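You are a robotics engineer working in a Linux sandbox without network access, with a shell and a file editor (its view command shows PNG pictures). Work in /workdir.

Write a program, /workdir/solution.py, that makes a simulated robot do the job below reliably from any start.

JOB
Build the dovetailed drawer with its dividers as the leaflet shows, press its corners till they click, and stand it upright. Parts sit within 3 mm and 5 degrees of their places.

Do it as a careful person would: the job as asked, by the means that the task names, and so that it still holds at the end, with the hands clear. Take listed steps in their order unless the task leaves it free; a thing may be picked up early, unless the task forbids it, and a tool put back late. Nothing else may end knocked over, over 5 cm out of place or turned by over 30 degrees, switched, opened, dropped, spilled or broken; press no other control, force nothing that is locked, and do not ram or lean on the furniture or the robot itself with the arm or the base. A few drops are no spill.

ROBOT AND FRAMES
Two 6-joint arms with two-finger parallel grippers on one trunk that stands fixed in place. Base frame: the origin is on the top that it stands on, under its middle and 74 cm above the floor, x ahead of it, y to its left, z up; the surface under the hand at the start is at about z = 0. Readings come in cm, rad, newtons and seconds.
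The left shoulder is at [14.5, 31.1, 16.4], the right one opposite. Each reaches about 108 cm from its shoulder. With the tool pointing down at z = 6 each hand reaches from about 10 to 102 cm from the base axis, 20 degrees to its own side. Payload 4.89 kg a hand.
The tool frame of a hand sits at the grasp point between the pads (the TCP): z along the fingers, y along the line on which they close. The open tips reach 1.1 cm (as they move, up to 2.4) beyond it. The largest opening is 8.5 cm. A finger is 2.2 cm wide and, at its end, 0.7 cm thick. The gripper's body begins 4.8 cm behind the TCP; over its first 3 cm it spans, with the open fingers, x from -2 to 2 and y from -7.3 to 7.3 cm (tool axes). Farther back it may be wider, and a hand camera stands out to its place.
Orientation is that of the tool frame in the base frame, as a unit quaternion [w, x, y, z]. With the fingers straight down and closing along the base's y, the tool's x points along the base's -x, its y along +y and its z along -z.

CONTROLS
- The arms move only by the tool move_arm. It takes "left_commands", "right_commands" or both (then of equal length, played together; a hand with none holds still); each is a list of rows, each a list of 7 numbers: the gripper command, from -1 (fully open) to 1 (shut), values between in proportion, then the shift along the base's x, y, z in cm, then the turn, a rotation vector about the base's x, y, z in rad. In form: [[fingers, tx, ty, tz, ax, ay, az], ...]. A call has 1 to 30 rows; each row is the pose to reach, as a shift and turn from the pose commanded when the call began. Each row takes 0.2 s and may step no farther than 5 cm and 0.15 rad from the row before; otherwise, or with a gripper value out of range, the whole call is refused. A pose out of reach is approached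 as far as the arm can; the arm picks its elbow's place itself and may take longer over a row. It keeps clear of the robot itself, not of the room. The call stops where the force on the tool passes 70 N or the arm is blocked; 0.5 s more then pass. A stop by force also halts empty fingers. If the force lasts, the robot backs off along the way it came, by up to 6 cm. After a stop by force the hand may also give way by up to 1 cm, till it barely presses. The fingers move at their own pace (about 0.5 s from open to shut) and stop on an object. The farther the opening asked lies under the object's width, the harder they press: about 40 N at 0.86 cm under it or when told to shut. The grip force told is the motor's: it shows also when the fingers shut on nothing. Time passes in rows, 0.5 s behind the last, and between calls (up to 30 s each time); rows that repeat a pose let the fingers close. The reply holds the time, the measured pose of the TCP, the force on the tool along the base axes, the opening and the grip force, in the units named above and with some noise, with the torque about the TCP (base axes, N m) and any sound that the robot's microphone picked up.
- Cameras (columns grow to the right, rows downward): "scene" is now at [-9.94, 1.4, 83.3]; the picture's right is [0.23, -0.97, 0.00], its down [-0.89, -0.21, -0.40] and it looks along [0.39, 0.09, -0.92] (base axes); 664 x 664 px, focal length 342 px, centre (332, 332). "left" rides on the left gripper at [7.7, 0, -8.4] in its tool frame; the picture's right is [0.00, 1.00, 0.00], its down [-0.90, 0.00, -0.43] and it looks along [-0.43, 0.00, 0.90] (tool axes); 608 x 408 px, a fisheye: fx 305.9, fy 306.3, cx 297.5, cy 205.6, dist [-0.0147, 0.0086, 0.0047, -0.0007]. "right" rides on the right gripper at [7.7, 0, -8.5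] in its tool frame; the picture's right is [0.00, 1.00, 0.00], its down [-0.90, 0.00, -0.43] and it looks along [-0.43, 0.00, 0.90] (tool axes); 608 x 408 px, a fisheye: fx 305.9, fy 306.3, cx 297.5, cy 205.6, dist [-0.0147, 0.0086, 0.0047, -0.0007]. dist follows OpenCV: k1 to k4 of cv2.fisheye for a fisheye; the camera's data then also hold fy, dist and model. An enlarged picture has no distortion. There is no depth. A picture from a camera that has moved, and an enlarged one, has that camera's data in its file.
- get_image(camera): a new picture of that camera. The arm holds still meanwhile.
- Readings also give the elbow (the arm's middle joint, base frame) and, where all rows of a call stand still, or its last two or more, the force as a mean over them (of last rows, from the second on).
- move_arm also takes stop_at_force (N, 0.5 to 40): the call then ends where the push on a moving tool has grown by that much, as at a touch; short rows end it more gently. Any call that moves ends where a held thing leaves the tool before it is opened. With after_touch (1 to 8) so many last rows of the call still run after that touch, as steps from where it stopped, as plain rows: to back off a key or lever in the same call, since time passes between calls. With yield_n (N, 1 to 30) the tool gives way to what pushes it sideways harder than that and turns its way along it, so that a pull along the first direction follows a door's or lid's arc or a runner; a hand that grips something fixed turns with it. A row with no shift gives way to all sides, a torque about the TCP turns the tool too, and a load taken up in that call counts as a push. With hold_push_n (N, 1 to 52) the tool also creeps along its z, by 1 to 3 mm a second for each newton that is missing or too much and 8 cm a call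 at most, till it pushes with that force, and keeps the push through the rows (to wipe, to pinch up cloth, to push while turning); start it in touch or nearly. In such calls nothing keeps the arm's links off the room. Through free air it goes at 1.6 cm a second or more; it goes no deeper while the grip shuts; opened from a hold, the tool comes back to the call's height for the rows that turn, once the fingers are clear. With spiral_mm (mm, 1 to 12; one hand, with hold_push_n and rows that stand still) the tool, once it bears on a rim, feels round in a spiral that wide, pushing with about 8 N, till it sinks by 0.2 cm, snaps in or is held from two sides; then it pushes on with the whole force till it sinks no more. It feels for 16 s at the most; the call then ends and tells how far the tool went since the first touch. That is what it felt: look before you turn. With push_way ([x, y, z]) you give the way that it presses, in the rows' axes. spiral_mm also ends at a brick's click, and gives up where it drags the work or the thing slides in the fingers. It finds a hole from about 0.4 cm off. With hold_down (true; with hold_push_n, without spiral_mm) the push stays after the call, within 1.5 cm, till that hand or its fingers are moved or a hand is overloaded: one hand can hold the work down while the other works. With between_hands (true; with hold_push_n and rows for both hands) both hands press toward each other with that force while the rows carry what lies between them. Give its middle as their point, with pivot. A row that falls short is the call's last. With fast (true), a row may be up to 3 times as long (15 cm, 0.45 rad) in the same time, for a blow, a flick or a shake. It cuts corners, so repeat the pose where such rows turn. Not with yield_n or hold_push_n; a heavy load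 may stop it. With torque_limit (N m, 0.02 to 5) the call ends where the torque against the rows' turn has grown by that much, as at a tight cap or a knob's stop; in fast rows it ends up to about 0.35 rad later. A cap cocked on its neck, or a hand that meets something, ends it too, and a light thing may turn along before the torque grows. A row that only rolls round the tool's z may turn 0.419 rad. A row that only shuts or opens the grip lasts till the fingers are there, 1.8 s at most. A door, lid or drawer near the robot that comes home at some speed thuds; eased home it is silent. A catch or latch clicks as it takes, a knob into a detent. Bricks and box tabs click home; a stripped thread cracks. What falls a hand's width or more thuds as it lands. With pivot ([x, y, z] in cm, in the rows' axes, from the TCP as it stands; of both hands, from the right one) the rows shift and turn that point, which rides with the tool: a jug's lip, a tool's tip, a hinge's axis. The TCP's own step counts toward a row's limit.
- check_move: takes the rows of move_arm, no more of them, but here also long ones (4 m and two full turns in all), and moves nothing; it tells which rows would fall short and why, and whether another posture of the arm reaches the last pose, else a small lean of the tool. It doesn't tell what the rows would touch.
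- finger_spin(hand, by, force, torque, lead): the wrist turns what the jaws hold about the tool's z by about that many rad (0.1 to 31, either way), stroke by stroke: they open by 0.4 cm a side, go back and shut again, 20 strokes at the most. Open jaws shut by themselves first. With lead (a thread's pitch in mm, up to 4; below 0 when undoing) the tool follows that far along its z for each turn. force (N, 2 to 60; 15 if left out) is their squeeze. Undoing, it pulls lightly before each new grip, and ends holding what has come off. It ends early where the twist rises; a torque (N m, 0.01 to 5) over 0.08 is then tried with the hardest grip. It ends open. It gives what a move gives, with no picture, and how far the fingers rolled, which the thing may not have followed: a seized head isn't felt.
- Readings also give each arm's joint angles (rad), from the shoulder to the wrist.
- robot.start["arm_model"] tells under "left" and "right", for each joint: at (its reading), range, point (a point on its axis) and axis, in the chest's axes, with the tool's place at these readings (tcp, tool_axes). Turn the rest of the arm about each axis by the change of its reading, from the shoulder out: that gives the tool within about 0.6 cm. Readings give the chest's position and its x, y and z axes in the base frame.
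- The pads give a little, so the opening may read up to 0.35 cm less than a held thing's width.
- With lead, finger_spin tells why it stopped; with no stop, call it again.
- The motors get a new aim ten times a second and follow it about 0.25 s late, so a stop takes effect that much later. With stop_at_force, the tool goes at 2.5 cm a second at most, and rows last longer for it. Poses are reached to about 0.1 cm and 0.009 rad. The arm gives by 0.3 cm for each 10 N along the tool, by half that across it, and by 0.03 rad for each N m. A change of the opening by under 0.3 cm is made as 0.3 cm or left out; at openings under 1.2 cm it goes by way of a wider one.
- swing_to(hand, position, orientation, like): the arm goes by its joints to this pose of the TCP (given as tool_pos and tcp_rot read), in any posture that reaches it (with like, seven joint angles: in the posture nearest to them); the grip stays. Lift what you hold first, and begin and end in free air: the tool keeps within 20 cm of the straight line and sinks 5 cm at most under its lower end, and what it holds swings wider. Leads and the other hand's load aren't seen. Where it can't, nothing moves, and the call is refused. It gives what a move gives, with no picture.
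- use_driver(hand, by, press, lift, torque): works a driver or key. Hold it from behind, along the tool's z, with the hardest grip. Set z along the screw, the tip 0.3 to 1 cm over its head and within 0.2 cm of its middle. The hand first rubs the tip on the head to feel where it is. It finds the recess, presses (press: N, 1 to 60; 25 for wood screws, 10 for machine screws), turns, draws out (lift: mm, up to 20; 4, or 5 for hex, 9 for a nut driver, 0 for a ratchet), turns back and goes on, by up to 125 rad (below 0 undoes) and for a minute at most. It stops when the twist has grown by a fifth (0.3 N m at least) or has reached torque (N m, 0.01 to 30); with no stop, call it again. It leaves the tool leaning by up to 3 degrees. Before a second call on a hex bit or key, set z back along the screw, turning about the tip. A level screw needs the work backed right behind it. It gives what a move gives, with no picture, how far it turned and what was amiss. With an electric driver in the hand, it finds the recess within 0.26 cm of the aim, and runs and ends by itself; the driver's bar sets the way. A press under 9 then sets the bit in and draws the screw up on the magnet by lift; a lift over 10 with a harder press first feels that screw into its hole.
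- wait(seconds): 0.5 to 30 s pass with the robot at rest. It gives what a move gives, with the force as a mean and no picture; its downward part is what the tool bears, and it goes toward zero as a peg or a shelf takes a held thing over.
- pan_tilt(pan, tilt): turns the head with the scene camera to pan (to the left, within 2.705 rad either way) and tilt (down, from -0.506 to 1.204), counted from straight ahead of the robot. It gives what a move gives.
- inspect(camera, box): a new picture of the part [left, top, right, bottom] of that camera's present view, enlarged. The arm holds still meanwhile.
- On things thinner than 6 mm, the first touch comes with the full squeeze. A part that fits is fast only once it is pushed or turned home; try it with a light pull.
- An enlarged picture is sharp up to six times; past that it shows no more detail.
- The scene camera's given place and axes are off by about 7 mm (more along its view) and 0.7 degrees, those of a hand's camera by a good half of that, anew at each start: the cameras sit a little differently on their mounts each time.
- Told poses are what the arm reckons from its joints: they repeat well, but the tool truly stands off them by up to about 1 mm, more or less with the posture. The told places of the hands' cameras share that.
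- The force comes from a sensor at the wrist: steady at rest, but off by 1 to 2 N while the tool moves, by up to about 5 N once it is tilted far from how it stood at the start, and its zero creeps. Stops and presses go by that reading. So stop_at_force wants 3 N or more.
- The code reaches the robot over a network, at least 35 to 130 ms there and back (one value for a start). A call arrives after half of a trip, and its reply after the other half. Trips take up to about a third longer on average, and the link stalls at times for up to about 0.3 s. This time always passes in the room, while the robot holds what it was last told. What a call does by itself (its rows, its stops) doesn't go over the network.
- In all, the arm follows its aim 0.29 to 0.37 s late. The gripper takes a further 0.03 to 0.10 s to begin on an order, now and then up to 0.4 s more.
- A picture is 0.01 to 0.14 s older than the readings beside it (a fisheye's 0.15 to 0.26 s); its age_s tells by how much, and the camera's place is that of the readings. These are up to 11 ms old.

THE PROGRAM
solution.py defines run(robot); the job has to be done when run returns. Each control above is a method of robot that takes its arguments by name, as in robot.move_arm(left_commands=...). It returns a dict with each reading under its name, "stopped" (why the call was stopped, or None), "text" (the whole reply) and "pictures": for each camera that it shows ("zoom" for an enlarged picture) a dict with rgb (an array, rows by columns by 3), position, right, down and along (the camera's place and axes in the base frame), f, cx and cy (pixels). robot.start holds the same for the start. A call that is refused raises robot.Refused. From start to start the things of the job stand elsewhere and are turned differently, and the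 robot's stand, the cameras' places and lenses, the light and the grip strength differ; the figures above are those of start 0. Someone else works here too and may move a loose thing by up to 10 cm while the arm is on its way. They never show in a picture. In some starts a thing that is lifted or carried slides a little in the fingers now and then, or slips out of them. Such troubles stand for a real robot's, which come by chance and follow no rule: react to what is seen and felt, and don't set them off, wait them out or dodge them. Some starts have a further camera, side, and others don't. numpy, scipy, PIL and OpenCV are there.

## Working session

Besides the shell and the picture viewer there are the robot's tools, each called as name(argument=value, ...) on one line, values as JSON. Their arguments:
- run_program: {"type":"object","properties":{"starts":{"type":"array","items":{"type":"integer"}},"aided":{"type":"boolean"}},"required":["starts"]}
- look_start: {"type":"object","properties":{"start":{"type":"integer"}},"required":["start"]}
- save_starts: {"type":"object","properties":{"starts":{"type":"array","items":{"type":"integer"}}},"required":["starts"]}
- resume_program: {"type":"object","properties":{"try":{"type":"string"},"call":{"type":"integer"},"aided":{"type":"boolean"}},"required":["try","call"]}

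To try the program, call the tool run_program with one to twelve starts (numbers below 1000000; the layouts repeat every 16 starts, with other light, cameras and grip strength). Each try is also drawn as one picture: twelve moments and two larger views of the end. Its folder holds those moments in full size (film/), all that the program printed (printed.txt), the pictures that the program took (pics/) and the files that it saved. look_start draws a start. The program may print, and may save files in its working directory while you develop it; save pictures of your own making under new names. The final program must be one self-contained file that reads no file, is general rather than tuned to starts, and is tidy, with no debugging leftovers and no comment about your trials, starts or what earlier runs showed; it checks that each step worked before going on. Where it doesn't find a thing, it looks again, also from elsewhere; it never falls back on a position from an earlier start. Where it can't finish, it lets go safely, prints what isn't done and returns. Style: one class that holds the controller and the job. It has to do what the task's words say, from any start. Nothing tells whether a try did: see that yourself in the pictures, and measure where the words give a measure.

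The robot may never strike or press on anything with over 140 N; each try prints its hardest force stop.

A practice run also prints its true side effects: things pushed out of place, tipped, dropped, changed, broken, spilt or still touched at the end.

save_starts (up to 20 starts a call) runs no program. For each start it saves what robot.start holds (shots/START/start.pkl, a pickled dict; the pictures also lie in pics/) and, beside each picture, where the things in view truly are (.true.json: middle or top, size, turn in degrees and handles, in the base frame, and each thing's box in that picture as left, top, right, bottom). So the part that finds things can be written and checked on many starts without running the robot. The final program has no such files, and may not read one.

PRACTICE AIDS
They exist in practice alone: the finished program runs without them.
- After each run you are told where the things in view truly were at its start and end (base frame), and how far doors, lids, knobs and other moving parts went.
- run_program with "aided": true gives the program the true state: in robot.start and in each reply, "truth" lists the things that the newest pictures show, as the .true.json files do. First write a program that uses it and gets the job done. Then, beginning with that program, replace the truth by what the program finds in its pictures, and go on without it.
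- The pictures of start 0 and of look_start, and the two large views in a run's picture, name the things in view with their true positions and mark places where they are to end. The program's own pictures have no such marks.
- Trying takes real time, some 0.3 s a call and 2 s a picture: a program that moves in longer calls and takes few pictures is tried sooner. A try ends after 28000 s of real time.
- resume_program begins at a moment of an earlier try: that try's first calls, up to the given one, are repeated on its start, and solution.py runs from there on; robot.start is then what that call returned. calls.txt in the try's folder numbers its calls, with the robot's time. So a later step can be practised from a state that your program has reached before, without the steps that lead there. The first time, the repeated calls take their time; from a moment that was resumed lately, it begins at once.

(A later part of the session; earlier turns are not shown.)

View /workdir/runs/059_start123/film.png

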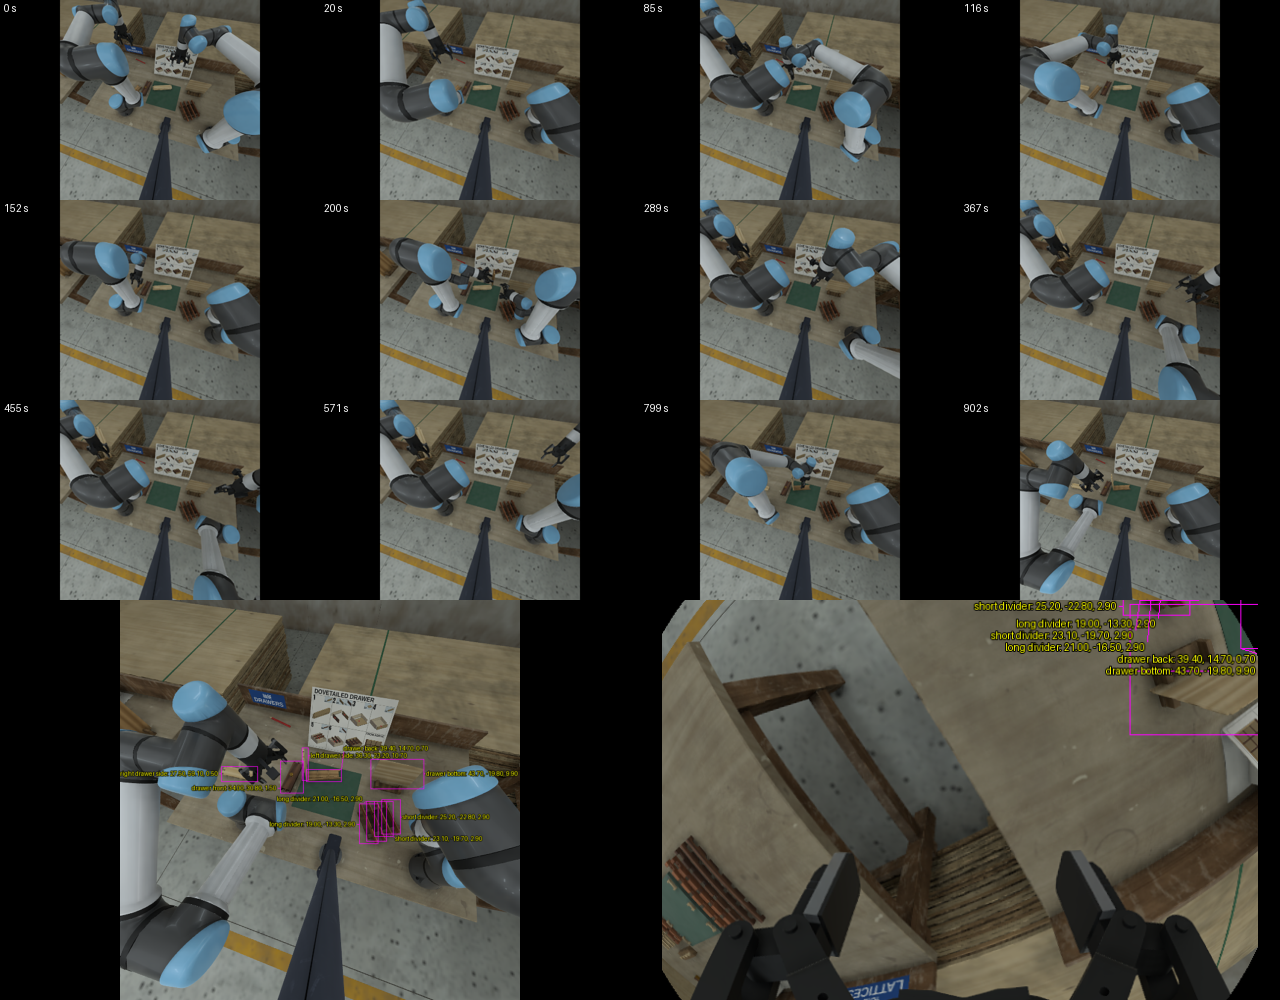

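```bash
cd /workdir; awk '/STEP calibrate right/,0' runs/059_start120/log.txt | grep -v "vantage" | cut -c1-190 | head -120
```

```text
[22 t66 c31] STEP calibrate right rss 279
[32 t98 c32] calibrate right share 0.81 mount [-0.12 -0.53  0.33 -0.05 -0.26  0.68] side [ 32.89 -17.58   0.7 ] x-48.1 y41.9 up[-0.  0.  1.]
[32 t98 c32] STEP calibrate left rss 279
[44 t138 c34] calibrate left share 0.83 mount [ 0.05  0.28  0.48 -0.04 -0.29 -0.37] side [ 32.91 -17.6    0.7 ] x-48.1 y41.9 up[-0.  0.  1.]
[44 t138 c34] STEP lay_down rss 279
[44 t138 c42] site [30.  -1.   0.7] x10.0 y100.0 up[0. 0. 1.] 
[49 t161 c42] spot right left side [ 32.89 -17.57   0.72] x-48.1 y41.9 up[-0.  0.  1.] share 0.99 seen 241
[51 t164 c43] spot right left side [ 32.88 -17.58   0.7 ] x-48.1 y41.9 up[-0.  0.  1.] share 0.98 seen 245
[54 t170 c43] clasp right left side hold w5.6 o0 lean 0 at [ 32.87 -17.6    2.34] along [ 0.  0. -1.] opening 5.60 force [-0.43 -1.01 -0.22]
[55 t173 c43] fetched left side by right width 5.60 along [ 0.  0. -1.] place [30.01 -1.    2.34] along [ 0.  0. -1.]
[57 t176 c43]    reply None | row 14 (right hand): the force on the tool changed by as much as was asked; the comm
[61 t186 c43] spot right left side [30.04 -1.    0.71] x10.2 y100.2 up[-0. -0.  1.] share 0.99 seen 247
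[61 t186 c43] STEP fit_walls rss 279
[65 t195 c43] spot right front [16.29 10.35  0.68] x-127.0 y87.2 up[-1. -0. -0.] share 0.83 seen 96
[67 t198 c44] spot right front [16.36 10.37  0.69] x158.9 y87.0 up[-1.  0. -0.] share 0.66 seen 182
[70 t204 c44] clasp right front hold w5.6 o1.5 lean 45 at [18.49 10.27  2.31] along [-0.71  0.04 -0.71] opening 5.60 force [-0.61  0.5   0.  ]
[71 t207 c44] fetched front by right width 5.60 along [-0.71  0.04 -0.71] place [18.8  -3.02 11.84] along [ 0.7   0.13 -0.71]
[75 t220 c47] examined front
[78 t228 c50] gauge front share 0.60 seen 377 slid 0.03 cm 0.4 deg
[78 t228 c50] look front close False share 0.60/0.96 misfit [-0.02  0.09  6.41 -0.02  0.08  6.41]
[86 t240 c52] look front close True share 0.79/0.96 misfit [-0.04  0.02  0.86 -0.05  0.    0.86]
[93 t250 c54] look front close True share 0.79/0.90 misfit [-0.01  0.02  1.41  0.01  0.    1.41]
[94 t250 c54]    reply None | row 13 (right hand): the force on the tool changed by as much as was asked; the comm
[94 t256 c54] sunk [-0.07  0.04 -0.14 -0.05  0.02 -0.14] force [ 0.2 -3.2  1.1]
[97 t259 c54]    reply snap | 
[97 t261 c54] pressed (8, 1) force [ 1.19 -4.94 11.36] clicks 1 z 12.14 [ 0.01  0.04 -0.25 -0.    0.02 -0.25]
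[105 t283 c54] spot left back [22.96 19.9   0.5 ] x-179.2 y87.1 up[-1. -0. -0.] share 0.95 seen 244
[107 t286 c55] spot left back [22.94 19.89  0.49] x174.8 y87.1 up[-1.  0. -0.] share 0.84 seen 236
[110 t292 c55] clasp left back hold w5.6 o3 lean 45 at [26.57 19.75  2.23] along [-0.71  0.04 -0.71] opening 5.60 force [ 0.73 -0.01  0.51]
[111 t295 c55] fetched back by left width 5.60 along [-0.71  0.04 -0.7 ] place [38.14  0.51 13.31] along [ 0.7   0.13 -0.7 ]
[117 t312 c59] gauge back share 0.79 seen 296 slid 0.13 cm 0.3 deg
[117 t312 c59] look back close False share 0.79/0.78 misfit [-0.11 -0.03  6.51 -0.12 -0.04  6.51]
[122 t318 c60] look back close True share 0.83/0.84 misfit [0.02 0.04 1.37 0.   0.04 1.37]
[128 t332 c60]    reply None | row 12 (left hand): the force on the tool changed by as much as was asked; the comma
[128 t336 c60] sunk [ 0.02 -0.01  0.12  0.02 -0.    0.12] force [ 1.  -2.1  0.5]
[131 t339 c60]    reply snap | 
[131 t340 c60] pressed (8, 2) force [ 0.75 -0.49 12.86] clicks 2 z 13.22 [ 0.1   0.03 -0.02  0.05  0.02 -0.02]
[134 t347 c60] STEP fit_in bottom rss 279
[139 t360 c61] spot right bottom [ 43.58 -47.16   9.85] x91.9 y-178.1 up[0.   0.03 1.  ] share 0.92 seen 129
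[141 t363 c61] spot right bottom [ 43.59 -47.18   9.86] x91.7 y-178.2 up[0.   0.02 1.  ] share 0.88 seen 180
[144 t370 c61] clasp right bottom hold w0.4 o0 lean 0 at [ 43.83 -47.23  18.11] along [-0.03  0.01 -1.  ] opening 0.40 force [-0.05 -0.49 -0.9 ]
[145 t373 c61] fetched bottom by right width 0.40 along [-0.03  0.01 -1.  ] place [30.6  -2.6  17.96] along [ 0.  0. -1.]
[150 t388 c65] TROUBLE the drawer is not where it was < look < fit_in < attempt < persist < build < run
[150 t388 c65] look bottom close False share 0.88/0.09 misfit [ 0.03 -0.02 22.86  0.02  0.02 22.93]
[155 t403 c72] locate drawer views 1 [44.55  3.11  9.52] x72.6 y162.6 up[-0.  0.  1.] merit 0.60 ok True
[157 t417 c72] fetched bottom by right width 0.40 along [ 0.  0. -1.] place [46.18  2.86 17.78] along [-0.   -0.01 -1.  ]
[162 t436 c79] gauge bottom share 0.75 seen 166 slid 0.23 cm 0.6 deg
[162 t436 c79] look bottom close False share 0.75/0.65 misfit [ 0.12  0.13 22.73  0.13  0.12 22.57]
[171 t452 c82] look bottom close True share 0.89/0.73 misfit [-0.12 -0.05 17.73  0.07 -0.1  17.72]
[176 t465 c82]    reply None | row 12 (right hand): the force on the tool changed by as much as was asked; the comm
[178 t471 c82]    reply None | row 4 (right hand): the force on the tool changed by as much as was asked; the comma
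[180 t476 c82]    reply None | row 3 (right hand): the force on the tool changed by as much as was asked; the comma
[182 t480 c82]    reply None | row 5 (right hand): the force on the tool changed by as much as was asked; the comma
[183 t486 c82] TROUBLE the bottom does not go in < sink < fit_in < attempt < persist < build < run
[183 t486 c82] sunk [ 0.07  0.12 16.69  0.08  0.11 16.62] force [1.2 1.3 2.3]
[185 t494 c82] fetched bottom by right width 0.40 along [-0.03 -0.01 -1.  ] place [46.53  2.83 18.21] along [-0.03 -0.01 -1.  ]
[189 t505 c88] gauge bottom share 0.72 seen 166 slid 0.21 cm 1.2 deg
[189 t505 c88] look bottom close False share 0.72/0.69 misfit [-1.27  0.38 22.87 -0.57  0.15 23.27]
[198 t520 c90] look bottom close True share 0.85/0.71 misfit [ 0.04 -0.04 17.83 -0.01 -0.02 17.89]
[204 t536 c90]    reply None | row 8 (right hand): the force on the tool changed by as much as was asked; the comma
[206 t542 c90]    reply None | row 14 (right hand): the force on the tool changed by as much as was asked; the comm
[209 t555 c90]    reply None | row 24 (right hand): the force on the tool changed by as much as was asked; the comm
[211 t563 c90]    reply None | row 7 (right hand): the force on the tool changed by as much as was asked; the comma
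[213 t569 c90]    reply None | row 4 (right hand): the force on the tool changed by as much as was asked; the comma
[215 t574 c90]    reply None | row 6 (right hand): the force on the tool changed by as much as was asked; the comma
[216 t579 c90] TROUBLE the bottom does not go in < sink < fit_in < attempt < persist < build < run
[216 t579 c90] sunk [-0.14 -0.02  3.7  -0.07 -0.05  3.83] force [ 0.1  0.3 -1.3]
[219 t593 c90] fetched bottom by right width 0.40 along [-0.02  0.01 -1.  ] place [47.14  2.23 18.1 ] along [-0.02 -0.01 -1.  ]
[224 t609 c95] TROUBLE the drawer is not where it was < look < fit_in < attempt < persist < build < run
[224 t609 c95] look bottom close False share 0.85/0.20 misfit [-0.14 -0.01 22.88 -0.08 -0.03 22.93]
[229 t622 c101] locate drawer views 1 [46.78 -0.46  9.63] x53.4 y143.4 up[-0.01  0.02  1.  ] merit 0.76 ok True
[230 t634 c101] fetched bottom by right width 0.40 along [-0. -0. -1.] place [48.39 -1.35 18.13] along [-0.02  0.01 -1.  ]
[235 t650 c107] gauge bottom share 0.72 seen 162 slid 5.12 cm 47.3 deg
[235 t650 c107] look bottom close False share 0.72/0.67 misfit [ -8.48 -10.95  21.23  -4.6   -6.16  34.97]
[235 t650 c107] TROUBLE the bottom has slid in the fingers < fit_in < attempt < persist < build < run < <module> < _run_code
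[243 t676 c109] gauge bottom share 0.78 seen 185 slid 0.45 cm 0.2 deg
[246 t679 c110] gauge bottom share 0.88 seen 129 slid 0.41 cm 2.1 deg
[248 t685 c110] clasp left bottom hold w0.4 o7 lean 30 at [41.04 18.63 16.98] along [-0.43 -0.22 -0.88] opening 0.40 force [ 0.73 -0.82 -1.08]
[258 t709 c112] gauge bottom share 0.75 seen 194 slid 0.26 cm 2.3 deg
[261 t712 c113] gauge bottom share 0.88 seen 169 slid 0.72 cm 3.1 deg
[263 t718 c113] clasp right bottom hold w0.4 o0 lean 0 at [33.53 -2.69 22.25] along [-0.08  0.52 -0.85] opening 0.40 force [-0.81 -0.62 -0.22]
[267 t730 c113] fetched bottom by right width 0.40 along [-0.08  0.52 -0.85] place [48.34 -1.5  17.91] along [-0.02 -0.   -1.  ]
[272 t743 c117] gauge bottom share 0.69 seen 183 slid 0.96 cm 3.7 deg
[272 t743 c117] look bottom close False share 0.69/0.70 misfit [-0.    0.08 21.4  -0.03  0.07 22.64]
[272 t743 c117] TROUBLE the bottom has slid in the fingers < fit_in < attempt < persist < build < run < <module> < _run_code
[274 t751 c117] fetched bottom by right width 0.40 along [-0.02 -0.   -1.  ] place [48.85 -0.71 18.76] along [-0.05 -0.06 -1.  ]
[278 t760 c120] gauge bottom share 0.71 seen 198 slid 0.19 cm 0.8 deg
[278 t760 c120] look bottom close False share 0.71/0.72 misfit [-0.08  0.01 23.07 -0.09  0.02 22.9 ]
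[284 t767 c122] look bottom close True share 0.76/0.70 misfit [ 0.01 -0.11 17.76  0.03 -0.13 17.63]
[290 t782 c122]    reply None | row 11 (right hand): the force on the tool changed by as much as was asked; the comm
[292 t788 c122]    reply None | row 4 (right hand): the force on the tool changed by as much as was asked; the comma
[294 t793 c122]    reply None | row 14 (right hand): the force on the tool changed by as much as was asked; the comm
[296 t800 c122]    reply None | row 3 (right hand): the force on the tool changed by as much as was asked; the comma
[298 t805 c122]    reply None | row 5 (right hand): the force on the tool changed by as much as was asked; the comma
[300 t810 c122]    reply None | row 5 (right hand): the force on the tool changed by as much as was asked; the comma
[301 t815 c122] TROUBLE the bottom does not go in < sink < fit_in < attempt < persist < build < run
[301 t815 c122] sunk [-0.09  0.1  15.03 -0.04  0.06 14.98] force [1.1 0.7 1.8]
[303 t824 c122] fetched bottom by right width 0.40 along [-0.05 -0.04 -1.  ] place [48.71 -0.97 18.87] along [-0.04 -0.04 -1.  ]
[307 t834 c126] gauge bottom share 0.72 seen 197 slid 0.98 cm 5.8 deg
[307 t834 c126] look bottom close False share 0.72/0.69 misfit [-1.13 -0.98 24.34 -1.08 -1.17 22.38]
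[316 t849 c128] look bottom close True share 0.76/0.70 misfit [ 0.15  0.12 17.82  0.18  0.1  18.11]
[322 t864 c128]    reply None | row 8 (right hand): the force on the tool changed by as much as was asked; the comma
[324 t870 c128]    reply None | row 3 (right hand): the force on the tool changed by as much as was asked; the comma
[326 t874 c128]    reply None | row 15 (right hand): the force on the tool changed by as much as was asked; the comm
[328 t881 c128]    reply None | row 15 (right hand): the force on the tool changed by as much as was asked; the comm
[330 t888 c128]    reply None | row 4 (right hand): the force on the tool changed by as much as was asked; the comma
[332 t893 c128]    reply None | row 5 (right hand): the force on the tool changed by as much as was asked; the comma
[334 t898 c128]    reply None | row 4 (right hand): the force on the tool changed by as much as was asked; the comma
[335 t903 c129] TROUBLE the bottom does not go in < sink < fit_in < attempt < persist < build < run
[335 t903 c129] sunk [ 0.03  0.22 13.11  0.06  0.2  13.23] force [ 0.   0.3 -1.1]
[337 t913 c129] fetched bottom by right width 0.40 along [ 0.01  0.03 -1.  ] place [47.81 -2.25 18.54] along [-0.04 -0.02 -1.  ]
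[343 t933 c134] gauge bottom share 0.75 seen 217 slid 2.55 cm 24.4 deg
[343 t933 c134] look bottom close False share 0.75/0.66 misfit [ 2.69  5.05 28.41  4.01  6.09 20.58]
[343 t933 c134] TROUBLE the bottom has slid in the fingers < fit_in < attempt < persist < build < run < <module> < _run_code
[346 t943 c134] fetched bottom by right width 0.40 along [-0.04 -0.02 -1.  ] place [48.51 -1.93 18.17] along [-0.29 -0.35 -0.89]
[350 t956 c141] gauge bottom share 0.67 seen 219 slid 0.18 cm 0.3 deg
[350 t956 c141] look bottom close False share 0.67/0.63 misfit [-0.15 -0.02 22.79 -0.03 -0.1  22.78]
[359 t971 c144] look bottom close True share 0.86/0.66 misfit [ 0.06  0.03 17.94  0.02  0.06 17.76]
[365 t987 c144]    reply None | row 9 (right hand): the force on the tool changed by as much as was asked; the comma
[367 t992 c144]    reply None | row 6 (right hand): the force on the tool changed by as much as was asked; the comma
```

```bash
cd /workdir; cat src/b_arm.py; tail -12 runs/059_start123/log.txt | cut -c1-200
```

```text
# ---------------------------------------------------------------- the arms

HANDS = ("left", "right")
OTHER = {"left": "right", "right": "left"}
UPPER_ARM, FOREARM, WRIST_OFFSET, WRIST, HAND = 42.5, 39.2, 13.4, 10.0, 24.2
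LINK_MARGIN, WRIST_MARGIN = 2.4, 1.2
SCOOP_OPENING = 5.0
BOTH_REACH = (42, 0, 0)  # a place on the table where both hands work well
DOWN = pose(axes=np.diag([-1.0, 1.0, -1.0]))


def tool_pose(place, yaw=0.0, lean=0.0):
    """Fingers down, then leaning by `lean` degrees towards the heading `yaw`; the camera is on the other side."""
    return pose(place) @ spin(Z, yaw) @ spin(Y, -lean) @ DOWN


def make_arm(start, hand):
    model = start["arm_model"][hand]
    chest = pose(start["chest position"], np.array(start["chest axes"]).T)
    return Record(base=apply(chest, model["point"][0]), side=1 if hand == "left" else -1,
                  limits=np.array(model["range"])[[0, 1, 3, 4, 5, 6]])


def joints_for(arm, tool):
    """The joint angles, elbow up, that put the tool at a pose; None if there are none."""
    wrist = tool[:3, 3] - HAND * tool[:3, 2] - arm.base
    radius = np.hypot(*wrist[:2])
    if radius < WRIST_OFFSET + 1:
        return None
    azimuth = np.arctan2(wrist[1], wrist[0]) + arm.side * np.arcsin(WRIST_OFFSET / radius)
    out, across = np.array([[np.cos(azimuth), np.sin(azimuth), 0], [-np.sin(azimuth), np.cos(azimuth), 0]])
    link = np.cross(tool[:3, 2], across)
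    link /= np.linalg.norm(link)
    ahead, up = (wrist - WRIST * link) @ np.c_[out, Z]
    cosine = (ahead ** 2 + up ** 2 - UPPER_ARM ** 2 - FOREARM ** 2) / (2 * UPPER_ARM * FOREARM)
    if abs(cosine) > 1:
        return None
    elbow = np.arccos(cosine)
    shoulder = np.arctan2(ahead, up) - np.arctan2(FOREARM * np.sin(elbow), UPPER_ARM + FOREARM * cosine)
    return np.array([-arm.side * azimuth, shoulder, elbow, shoulder + elbow + np.arctan2(link[2], link @ out),
                     np.arccos(-arm.side * tool[:3, 2] @ across),
                     arm.side * np.arctan2(-link @ tool[:3, 1], -link @ tool[:3, 0])])


def posture(arm, joints):
    """The tool's pose, and the corners of the arm's centre line from the base to the wrist."""
    azimuth, shoulder, elbow, pitch, tilt, roll = joints * [-arm.side, 1, 1, 1, 1, arm.side]
    out, across = np.array([[np.cos(azimuth), np.sin(azimuth), 0], [-np.sin(azimuth), np.cos(azimuth), 0]])
    pitch -= shoulder + elbow
    link, offset = np.cos(pitch) * out + np.sin(pitch) * Z, -arm.side * WRIST_OFFSET * across
    upper, fore = (np.sin(angle) * out + np.cos(angle) * Z for angle in (shoulder, shoulder + elbow))
    line = np.cumsum([arm.base, offset, UPPER_ARM * upper, -offset, FOREARM * fore, offset, WRIST * link], 0)
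    along = np.sin(tilt) * np.cross(across, link) - arm.side * np.cos(tilt) * across
    x = np.sin(roll) * np.cross(along, link) - np.cos(roll) * link
    return pose(line[-1] + HAND * along, np.c_[x, np.cross(along, x), along]), line


def tip_reach(opening):
    """How far the fingertips stand out beyond the TCP."""
    return np.sqrt(5.7 ** 2 - max(opening / 2 - 0.63, 0) ** 2) - 3.3


@functools.lru_cache(None)
def gripper(opening):
    tip, half = tip_reach(opening), opening / 2
    pieces = [block((-3.8, 3.8), (-4.3, 4.3), (-14.2, -6.3)), block((-2, 2), (-3.7, 3.7), (-6.3, -4.8))]
    for s in (-1, 1):
        root = block((-1.5, 1.5), (s * (half - 0.05), s * (half + 2.2)), [tip - 3.8])
        pieces += [np.vstack([root, block((-1.2, 1.2), (s * (half - 0.05), s * (half + 0.9)), [tip + 0.1])]),
                   np.vstack([root, block((-2, 2), (s * 0.5, s * 6.5), [-6.5])])]
    return bulk(pieces)


def beads(start, end, radius, count=4):
    """Balls (centre and radius) along a line."""
    balls = np.full((count, 4), float(radius))
    balls[:, :3] = start + np.arange(count)[:, None] * np.subtract(end, start) / (count - 1)
    return balls


def finger_balls(opening):
    tip, half = tip_reach(opening), opening / 2
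    return np.vstack([[(-0.6, s * (half + 0.35), tip - 0.55, 0.55), (0.6, s * (half + 0.35), tip - 0.55, 0.55),
                       (0, s * (half + 0.3), tip - 2, 1.1), (0, s * (half + 0.6), tip - 3.3, 1.2),
                       (0, s * (half + 0.8), tip - 4.8, 2), (0, s * (half / 2 + 2.8), -6, 2)] for s in (-1, 1)])


def hand_balls(tool, opening):
    """Balls that fill a hand, by its sections."""
    sections = dict(camera=beads((7.7, 0, -9.5), (4.5, 0, -11.5), 2.8, 2), palm=beads((0, 0, -9), (0, 0, -18), 4.3),
                    fingers=finger_balls(opening))
    return {name: np.c_[apply(tool, balls[:, :3]), balls[:, 3]] for name, balls in sections.items()}


def arm_balls(arm, joints, opening):
    """Balls that fill an arm, by its sections."""
    tool, c = posture(arm, joints)
    lateral, link, along = (c[1] - c[0]) / WRIST_OFFSET, (c[6] - c[5]) / WRIST, tool[:3, 2]
    return Record(base=beads(c[0] - 14 * Z, c[0] + 2 * Z, 6, 5),
                  upper=np.vstack([beads(c[1] - 9.6 * lateral, c[1] + 2.4 * lateral, 6),
                                   beads(c[1] + 0.4 * lateral, c[2] + 0.4 * lateral, 5, 13)]),
                  forearm=np.vstack([beads(c[2], c[3] - 3 * lateral, 6.5, 3),
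                                     beads(c[3], c[4] + 0.04 * (c[4] - c[3]), 4.5, 12)]),
                  wrist=np.vstack([beads(c[4] - 1.3 * lateral, c[5] - 0.7 * lateral, 4),
                                   beads(c[5] - link, c[6] + link, 4),
                                   beads(c[6] - 2 * along, c[6] + 6 * along, 4, 3)]),
                  **hand_balls(tool, opening))


# The trunk's foot and the pole that bears the head.
POLE = np.vstack([beads((0, 0, 2), (0, 0, 7), 5, 2), beads((-3.7, 0, 10), (-15.7, 0, 70), 1.2, 25)])


def pinch(point, yaw, lean, width):
    """The tool pose whose fingertips, shut on this width, reach down to the point with their lower corners."""
    aside = 1.1 * np.clip(lean / 45, -1, 1)
    lift = (1.1 - abs(aside)) * abs(np.sin(np.radians(lean)))
    return shift(z=lift) @ tool_pose(point, yaw, lean) @ shift(x=-aside, z=-tip_reach(width))


@functools.lru_cache(None)
def pinches(width, bite):
    """Pinches from above on a board that lies along x, each with its distance from the middle."""
    return [(pinch((offset, 0, -bite), yaw, lean, width), abs(offset))
            for yaw in (0, 180) for lean in range(-45, 46, 15) for offset in (0, 1.5, -1.5, 3, -3, 5, -5, 7, -7)]


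def holds(part):
    """All the ways to pinch a board, in its own frame."""
    low, high = part.handle.points.min(0), part.handle.points.max(0)
    size = high - low
    for (along, across, up), sign in itertools.product(itertools.permutations(range(3)), (1, -1)):
        if size[along] > 15 and size[across] < 6:
            y, z = np.eye(3)[across], sign * np.eye(3)[up]
            face = pose((low + high + z * size) / 2, np.c_[np.cross(y, z), y, z])
            width = size[across]
            for tool, offset in pinches(width, min(part.bite, size[up] - 0.12)):
                yield Record(tool=face @ tool, offset=offset, up=z, width=width, opening=width + part.slack)


def scooping(hinge, length, side):
    """Tool poses by which the pad on one side of the tool raises a plate's rim, and slides under it.
    The plate lies flat along the x of the frame `hinge`."""
    pad = spin(Z, -90 * side) @ DOWN @ shift(y=-side * SCOOP_OPENING / 2, z=-tip_reach(SCOOP_OPENING))
    return [hinge @ spin(Y, -rise) @ shift(x=length) @ spin(Y, rise + lean) @ shift(z=-bite) @ pad
            for rise, lean, bite in ((0, 5, 0), (4, 5, 0), (9, 19, 0), (16, 33, 0.2), (24, 47, 1.2), (31, 50, 2.6))]


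def squeezed(grip, shape):
    """A part's pose in the tool's frame once the pads have set it square and midway between them."""
    axis = abs(grip[1, :3]).argmax()
    grip = turn(np.cross(grip[:3, axis] * np.sign(grip[1, axis]), Y)) @ grip
    return shift(y=-apply(grip, (shape.points.min(0) + shape.points.max(0)) / 2)[1]) @ grip


def slack_doubt(grip):
    """How a held part may lie otherwise than thought, in its own axes: the pads leave it three ways."""
    closing = abs(grip[1, :3]) > 0.7
    return np.r_[np.where(closing, 0.08, 0.3), np.where(closing, 0.04, 0.008)]


def roomiest(options):
    """Of the options, each a cost, its gaps and a choice, the one whose least gap most outweighs its cost.
    Gives that gap and the choice, which is None if all are too tight."""
    best, result = -np.inf, (-np.inf, None)
    for cost, gaps, choice in sorted(options, key=lambda option: option[0]):
        for spare in itertools.accumulate(gaps, min, initial=2.0):
            if spare < 0.2 or spare - cost <= best:
                break
        else:
            best, result = spare - cost, (spare, choice)
    return result


def between(start, goal, pace):
    """Evenly spaced poses after the start, up to the goal, no more than `pace` cm apart."""
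    step = difference(start, goal)
    count = int(np.ceil(max(np.linalg.norm(step[:3]) / pace, np.linalg.norm(step[3:]) / 0.1) - 1e-6))
    return [moved(start, step * (i + 1) / count) for i in range(count)]


def swing(arm, start, goal):
    """Tool poses after the start, up to the goal, as the joints turn evenly."""
    probes = [posture(arm, joints)[0] for joints in np.linspace(start, goal, 5)]
    longest = max(max(np.linalg.norm(step[:3]) / 3.0, np.linalg.norm(step[3:]) / 0.11)
                  for step in map(difference, probes, probes[1:]))
    return [posture(arm, joints)[0] for joints in np.linspace(start, goal, int(4 * longest) + 2)[1:]]
[319 t834 c185] vantage left True [55.43 17.92 34.7 ] along [-0.25  0.02 -0.97]
[320 t834 c192] pick_out back views 3 [57.12  9.26  4.73] x-177.7 y-177.2 up[ 0.11 -0.99  0.  ] merit 0.51 ok False TRUE []
[323 t857 c193] vantage right True [49.82 13.06 33.52] along [ 0.09 -0.43 -0.9 ]
[325 t862 c193] vantage right True [35.74  5.02 33.57] along [ 0.33 -0.29 -0.9 ]
[327 t866 c194] vantage right True [ 59.04 -12.08  32.16] along [-0.34  0.19 -0.92]
[328 t866 c199] pick_out back views 3 [58.15 -4.53  9.78] x-173.8 y96.1 up[-0.02 -0.06 -1.  ] merit 0.35 ok False TRUE []
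[330 t881 c200] vantage left True [59.46 67.97 27.67] along [-0.37 -0.65 -0.66]
[332 t886 c200] vantage left True [35.76 52.88 33.5 ] along [ 0.33 -0.29 -0.9 ]
[334 t890 c200] vantage left True [55.42 41.93 34.75] along [-0.24  0.02 -0.97]
[335 t890 c205] pick_out back views 3 [58.27 27.52  9.98] x2.3 y-86.8 up[-0.13  0.12 -0.98] merit 0.48 ok False TRUE []
[336 t898 c205] vantage left True [37.52 43.99 27.69] along [-0.37 -0.65 -0.66]
[338 t902 c206] vantage left True [16.38 25.05 34.71] along [ 0.19 -0.16 -0.97]
```

View /workdir/runs/059_start120/film.png

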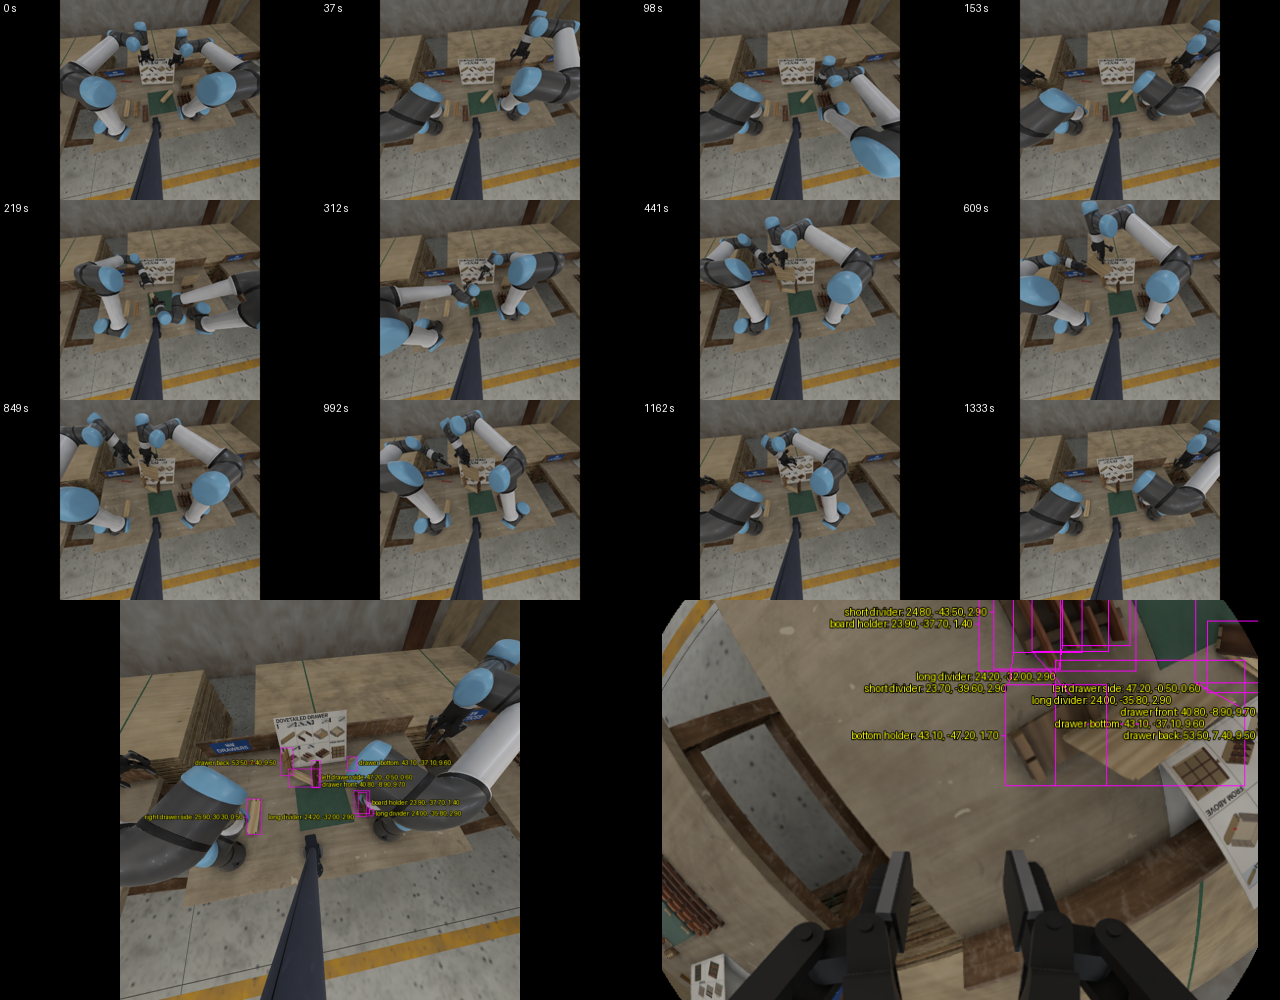

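```bash
cd /workdir; sed -n '/\[131 t340/,/\[157 t417/p' runs/059_start120/log.txt | cut -c1-190; sed -n 128,156p runs/059_start120/calls.txt; ls runs/059_start120 | grep -E "d01[2-7]"; cat dev/mont.py; ls runs/059_start120/film
```

```text
[131 t340 c60] pressed (8, 2) force [ 0.75 -0.49 12.86] clicks 2 z 13.22 [ 0.1   0.03 -0.02  0.05  0.02 -0.02]
[134 t347 c60] STEP fit_in bottom rss 279
[139 t360 c61] spot right bottom [ 43.58 -47.16   9.85] x91.9 y-178.1 up[0.   0.03 1.  ] share 0.92 seen 129
[141 t363 c61] spot right bottom [ 43.59 -47.18   9.86] x91.7 y-178.2 up[0.   0.02 1.  ] share 0.88 seen 180
[144 t370 c61] clasp right bottom hold w0.4 o0 lean 0 at [ 43.83 -47.23  18.11] along [-0.03  0.01 -1.  ] opening 0.40 force [-0.05 -0.49 -0.9 ]
[145 t373 c61] fetched bottom by right width 0.40 along [-0.03  0.01 -1.  ] place [30.6  -2.6  17.96] along [ 0.  0. -1.]
[148 t388 c64] vantage left True [41.34  3.69 24.46] along [-0.76 -0.44 -0.48]
[150 t388 c65] TROUBLE the drawer is not where it was < look < fit_in < attempt < persist < build < run
[150 t388 c65] look bottom close False share 0.88/0.09 misfit [ 0.03 -0.02 22.86  0.02  0.02 22.93]
[154 t403 c65] vantage left True [40.01 -1.02 34.6 ] along [-0.42  0.   -0.91]
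[155 t403 c72] locate drawer views 1 [44.55  3.11  9.52] x72.6 y162.6 up[-0.  0.  1.] merit 0.60 ok True
[157 t417 c72] fetched bottom by right width 0.40 along [ 0.  0. -1.] place [46.18  2.86 17.78] along [-0.   -0.01 -1.  ]
128 335.5 s move_arm
129 337.0 s move_arm
130 338.8 s move_arm
131 340.5 s move_arm
132 342.0 s move_arm
133 343.2 s move_arm
134 346.8 s move_arm
135 353.3 s move_arm
136 354.8 s move_arm
137 356.1 s move_arm
138 360.1 s move_arm
139 360.2 s inspect
140 363.2 s move_arm
141 363.3 s inspect
142 365.4 s move_arm
143 368.9 s move_arm
144 370.2 s move_arm
145 373.2 s move_arm
146 378.2 s move_arm
147 379.3 s move_arm
148 388.2 s move_arm
149 388.3 s inspect
150 388.5 s inspect
151 392.3 s move_arm
152 393.5 s move_arm
153 399.8 s move_arm
154 403.1 s move_arm
155 403.3 s inspect
156 416.4 s move_arm
d0122_look_back_0.jpg
d0122_look_back_1.jpg
d0122_look_back_2.jpg
d0122_look_back_3.jpg
d0139_spot_bottom_0.jpg
d0141_spot_bottom_0.jpg
d0150_look_bottom_0.jpg
d0150_look_bottom_1.jpg
d0155_locate_drawer_0.jpg
d0162_look_bottom_0.jpg
d0162_look_bottom_1.jpg
d0171_look_bottom_0.jpg
d0171_look_bottom_1.jpg
d0171_look_bottom_2.jpg
d0171_look_bottom_3.jpg
import sys
from PIL import Image
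def mont(files,out,cols=2,size=None):
    ims=[Image.open(f).convert('RGB') for f in files]
    if size: ims=[i.resize((size,int(size*i.height/i.width))) for i in ims]
    w=max(i.width for i in ims);h=max(i.height for i in ims)
    rows=(len(ims)+cols-1)//cols
    M=Image.new('RGB',(w*cols,h*rows))
    for k,i in enumerate(ims): M.paste(i,((k%cols)*w,(k//cols)*h))
    M.save(out)
if __name__=='__main__':
    mont(sys.argv[3:],'/workdir/pics/m.png',int(sys.argv[1]),int(sys.argv[2]) or None)
00_0s.png
01_37s.png
02_98s.png
03_153s.png
04_219s.png
05_312s.png
06_441s.png
07_609s.png
08_849s.png
09_992s.png
10_1162s.png
11_1333s.png
```

```bash
cd /workdir; R=runs/059_start120; python3 dev/mont.py 3 520 $R/film/05_312s.png $R/d0139_spot_bottom_0.jpg $R/d0150_look_bottom_0.jpg $R/d0150_look_bottom_1.jpg $R/d0155_locate_drawer_0.jpg $R/d0171_look_bottom_2.jpg; ls $R/state_*; cat dev/lab.py | head -40
```

```text
runs/059_start120/state_0000.pkl
runs/059_start120/state_0022.pkl
runs/059_start120/state_0032.pkl
runs/059_start120/state_0044.pkl
runs/059_start120/state_0061.pkl
runs/059_start120/state_0134.pkl
runs/059_start120/state_0488.pkl
import sys,glob,pickle,json
sys.path.insert(0,'/workdir/dev')
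import numpy as np, cv2
from PIL import Image
from final import *
np.set_printoptions(precision=2,suppress=True,linewidth=170)
def survey(n):
    return pickle.load(open(glob.glob(f'/workdir/runs/03[89]_start{n}/survey.pkl')[0],'rb'))
def tile(ims,cols,out='/workdir/pics/m.png',size=None):
    if size: ims=[cv2.resize(i,(size,int(size*i.shape[0]/i.shape[1])),interpolation=cv2.INTER_AREA) for i in ims]
    h=max(i.shape[0] for i in ims);w=max(i.shape[1] for i in ims);rows=(len(ims)+cols-1)//cols
    M=np.zeros((rows*h,cols*w,3),np.uint8)
    for k,i in enumerate(ims): M[(k//cols)*h:(k//cols)*h+i.shape[0],(k%cols)*w:(k%cols)*w+i.shape[1]]=i
    Image.fromarray(M).save(out)
def overlay(view,bodies,scenery=(),k=1,gain=None):
    gain=gain or float(np.clip(110/view.image.mean(),1,2.5))
    im=np.clip(view.image*gain,0,255).astype(np.uint8)
    if k!=1: im=cv2.resize(im,None,fx=k,fy=k,interpolation=cv2.INTER_CUBIC)
    cols=[(0,255,255),(255,0,255),(255,255,0),(0,255,0),(80,120,255),(255,80,80)]
    for i,b in enumerate(bodies):
        e=visible_edges(view,b,list(bodies)+list(scenery))
        for p,n,r in zip(e.pixels,e.normals,e.reach):
            t=np.array([-n[1],n[0]])*r*0.45
            a,c=((p-t+.5)*k-.5)*16,((p+t+.5)*k-.5)*16
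            cv2.line(im,tuple(a.astype(int).tolist()),tuple(c.astype(int).tolist()),cols[i%6],1,cv2.LINE_AA,4)
    return im
```

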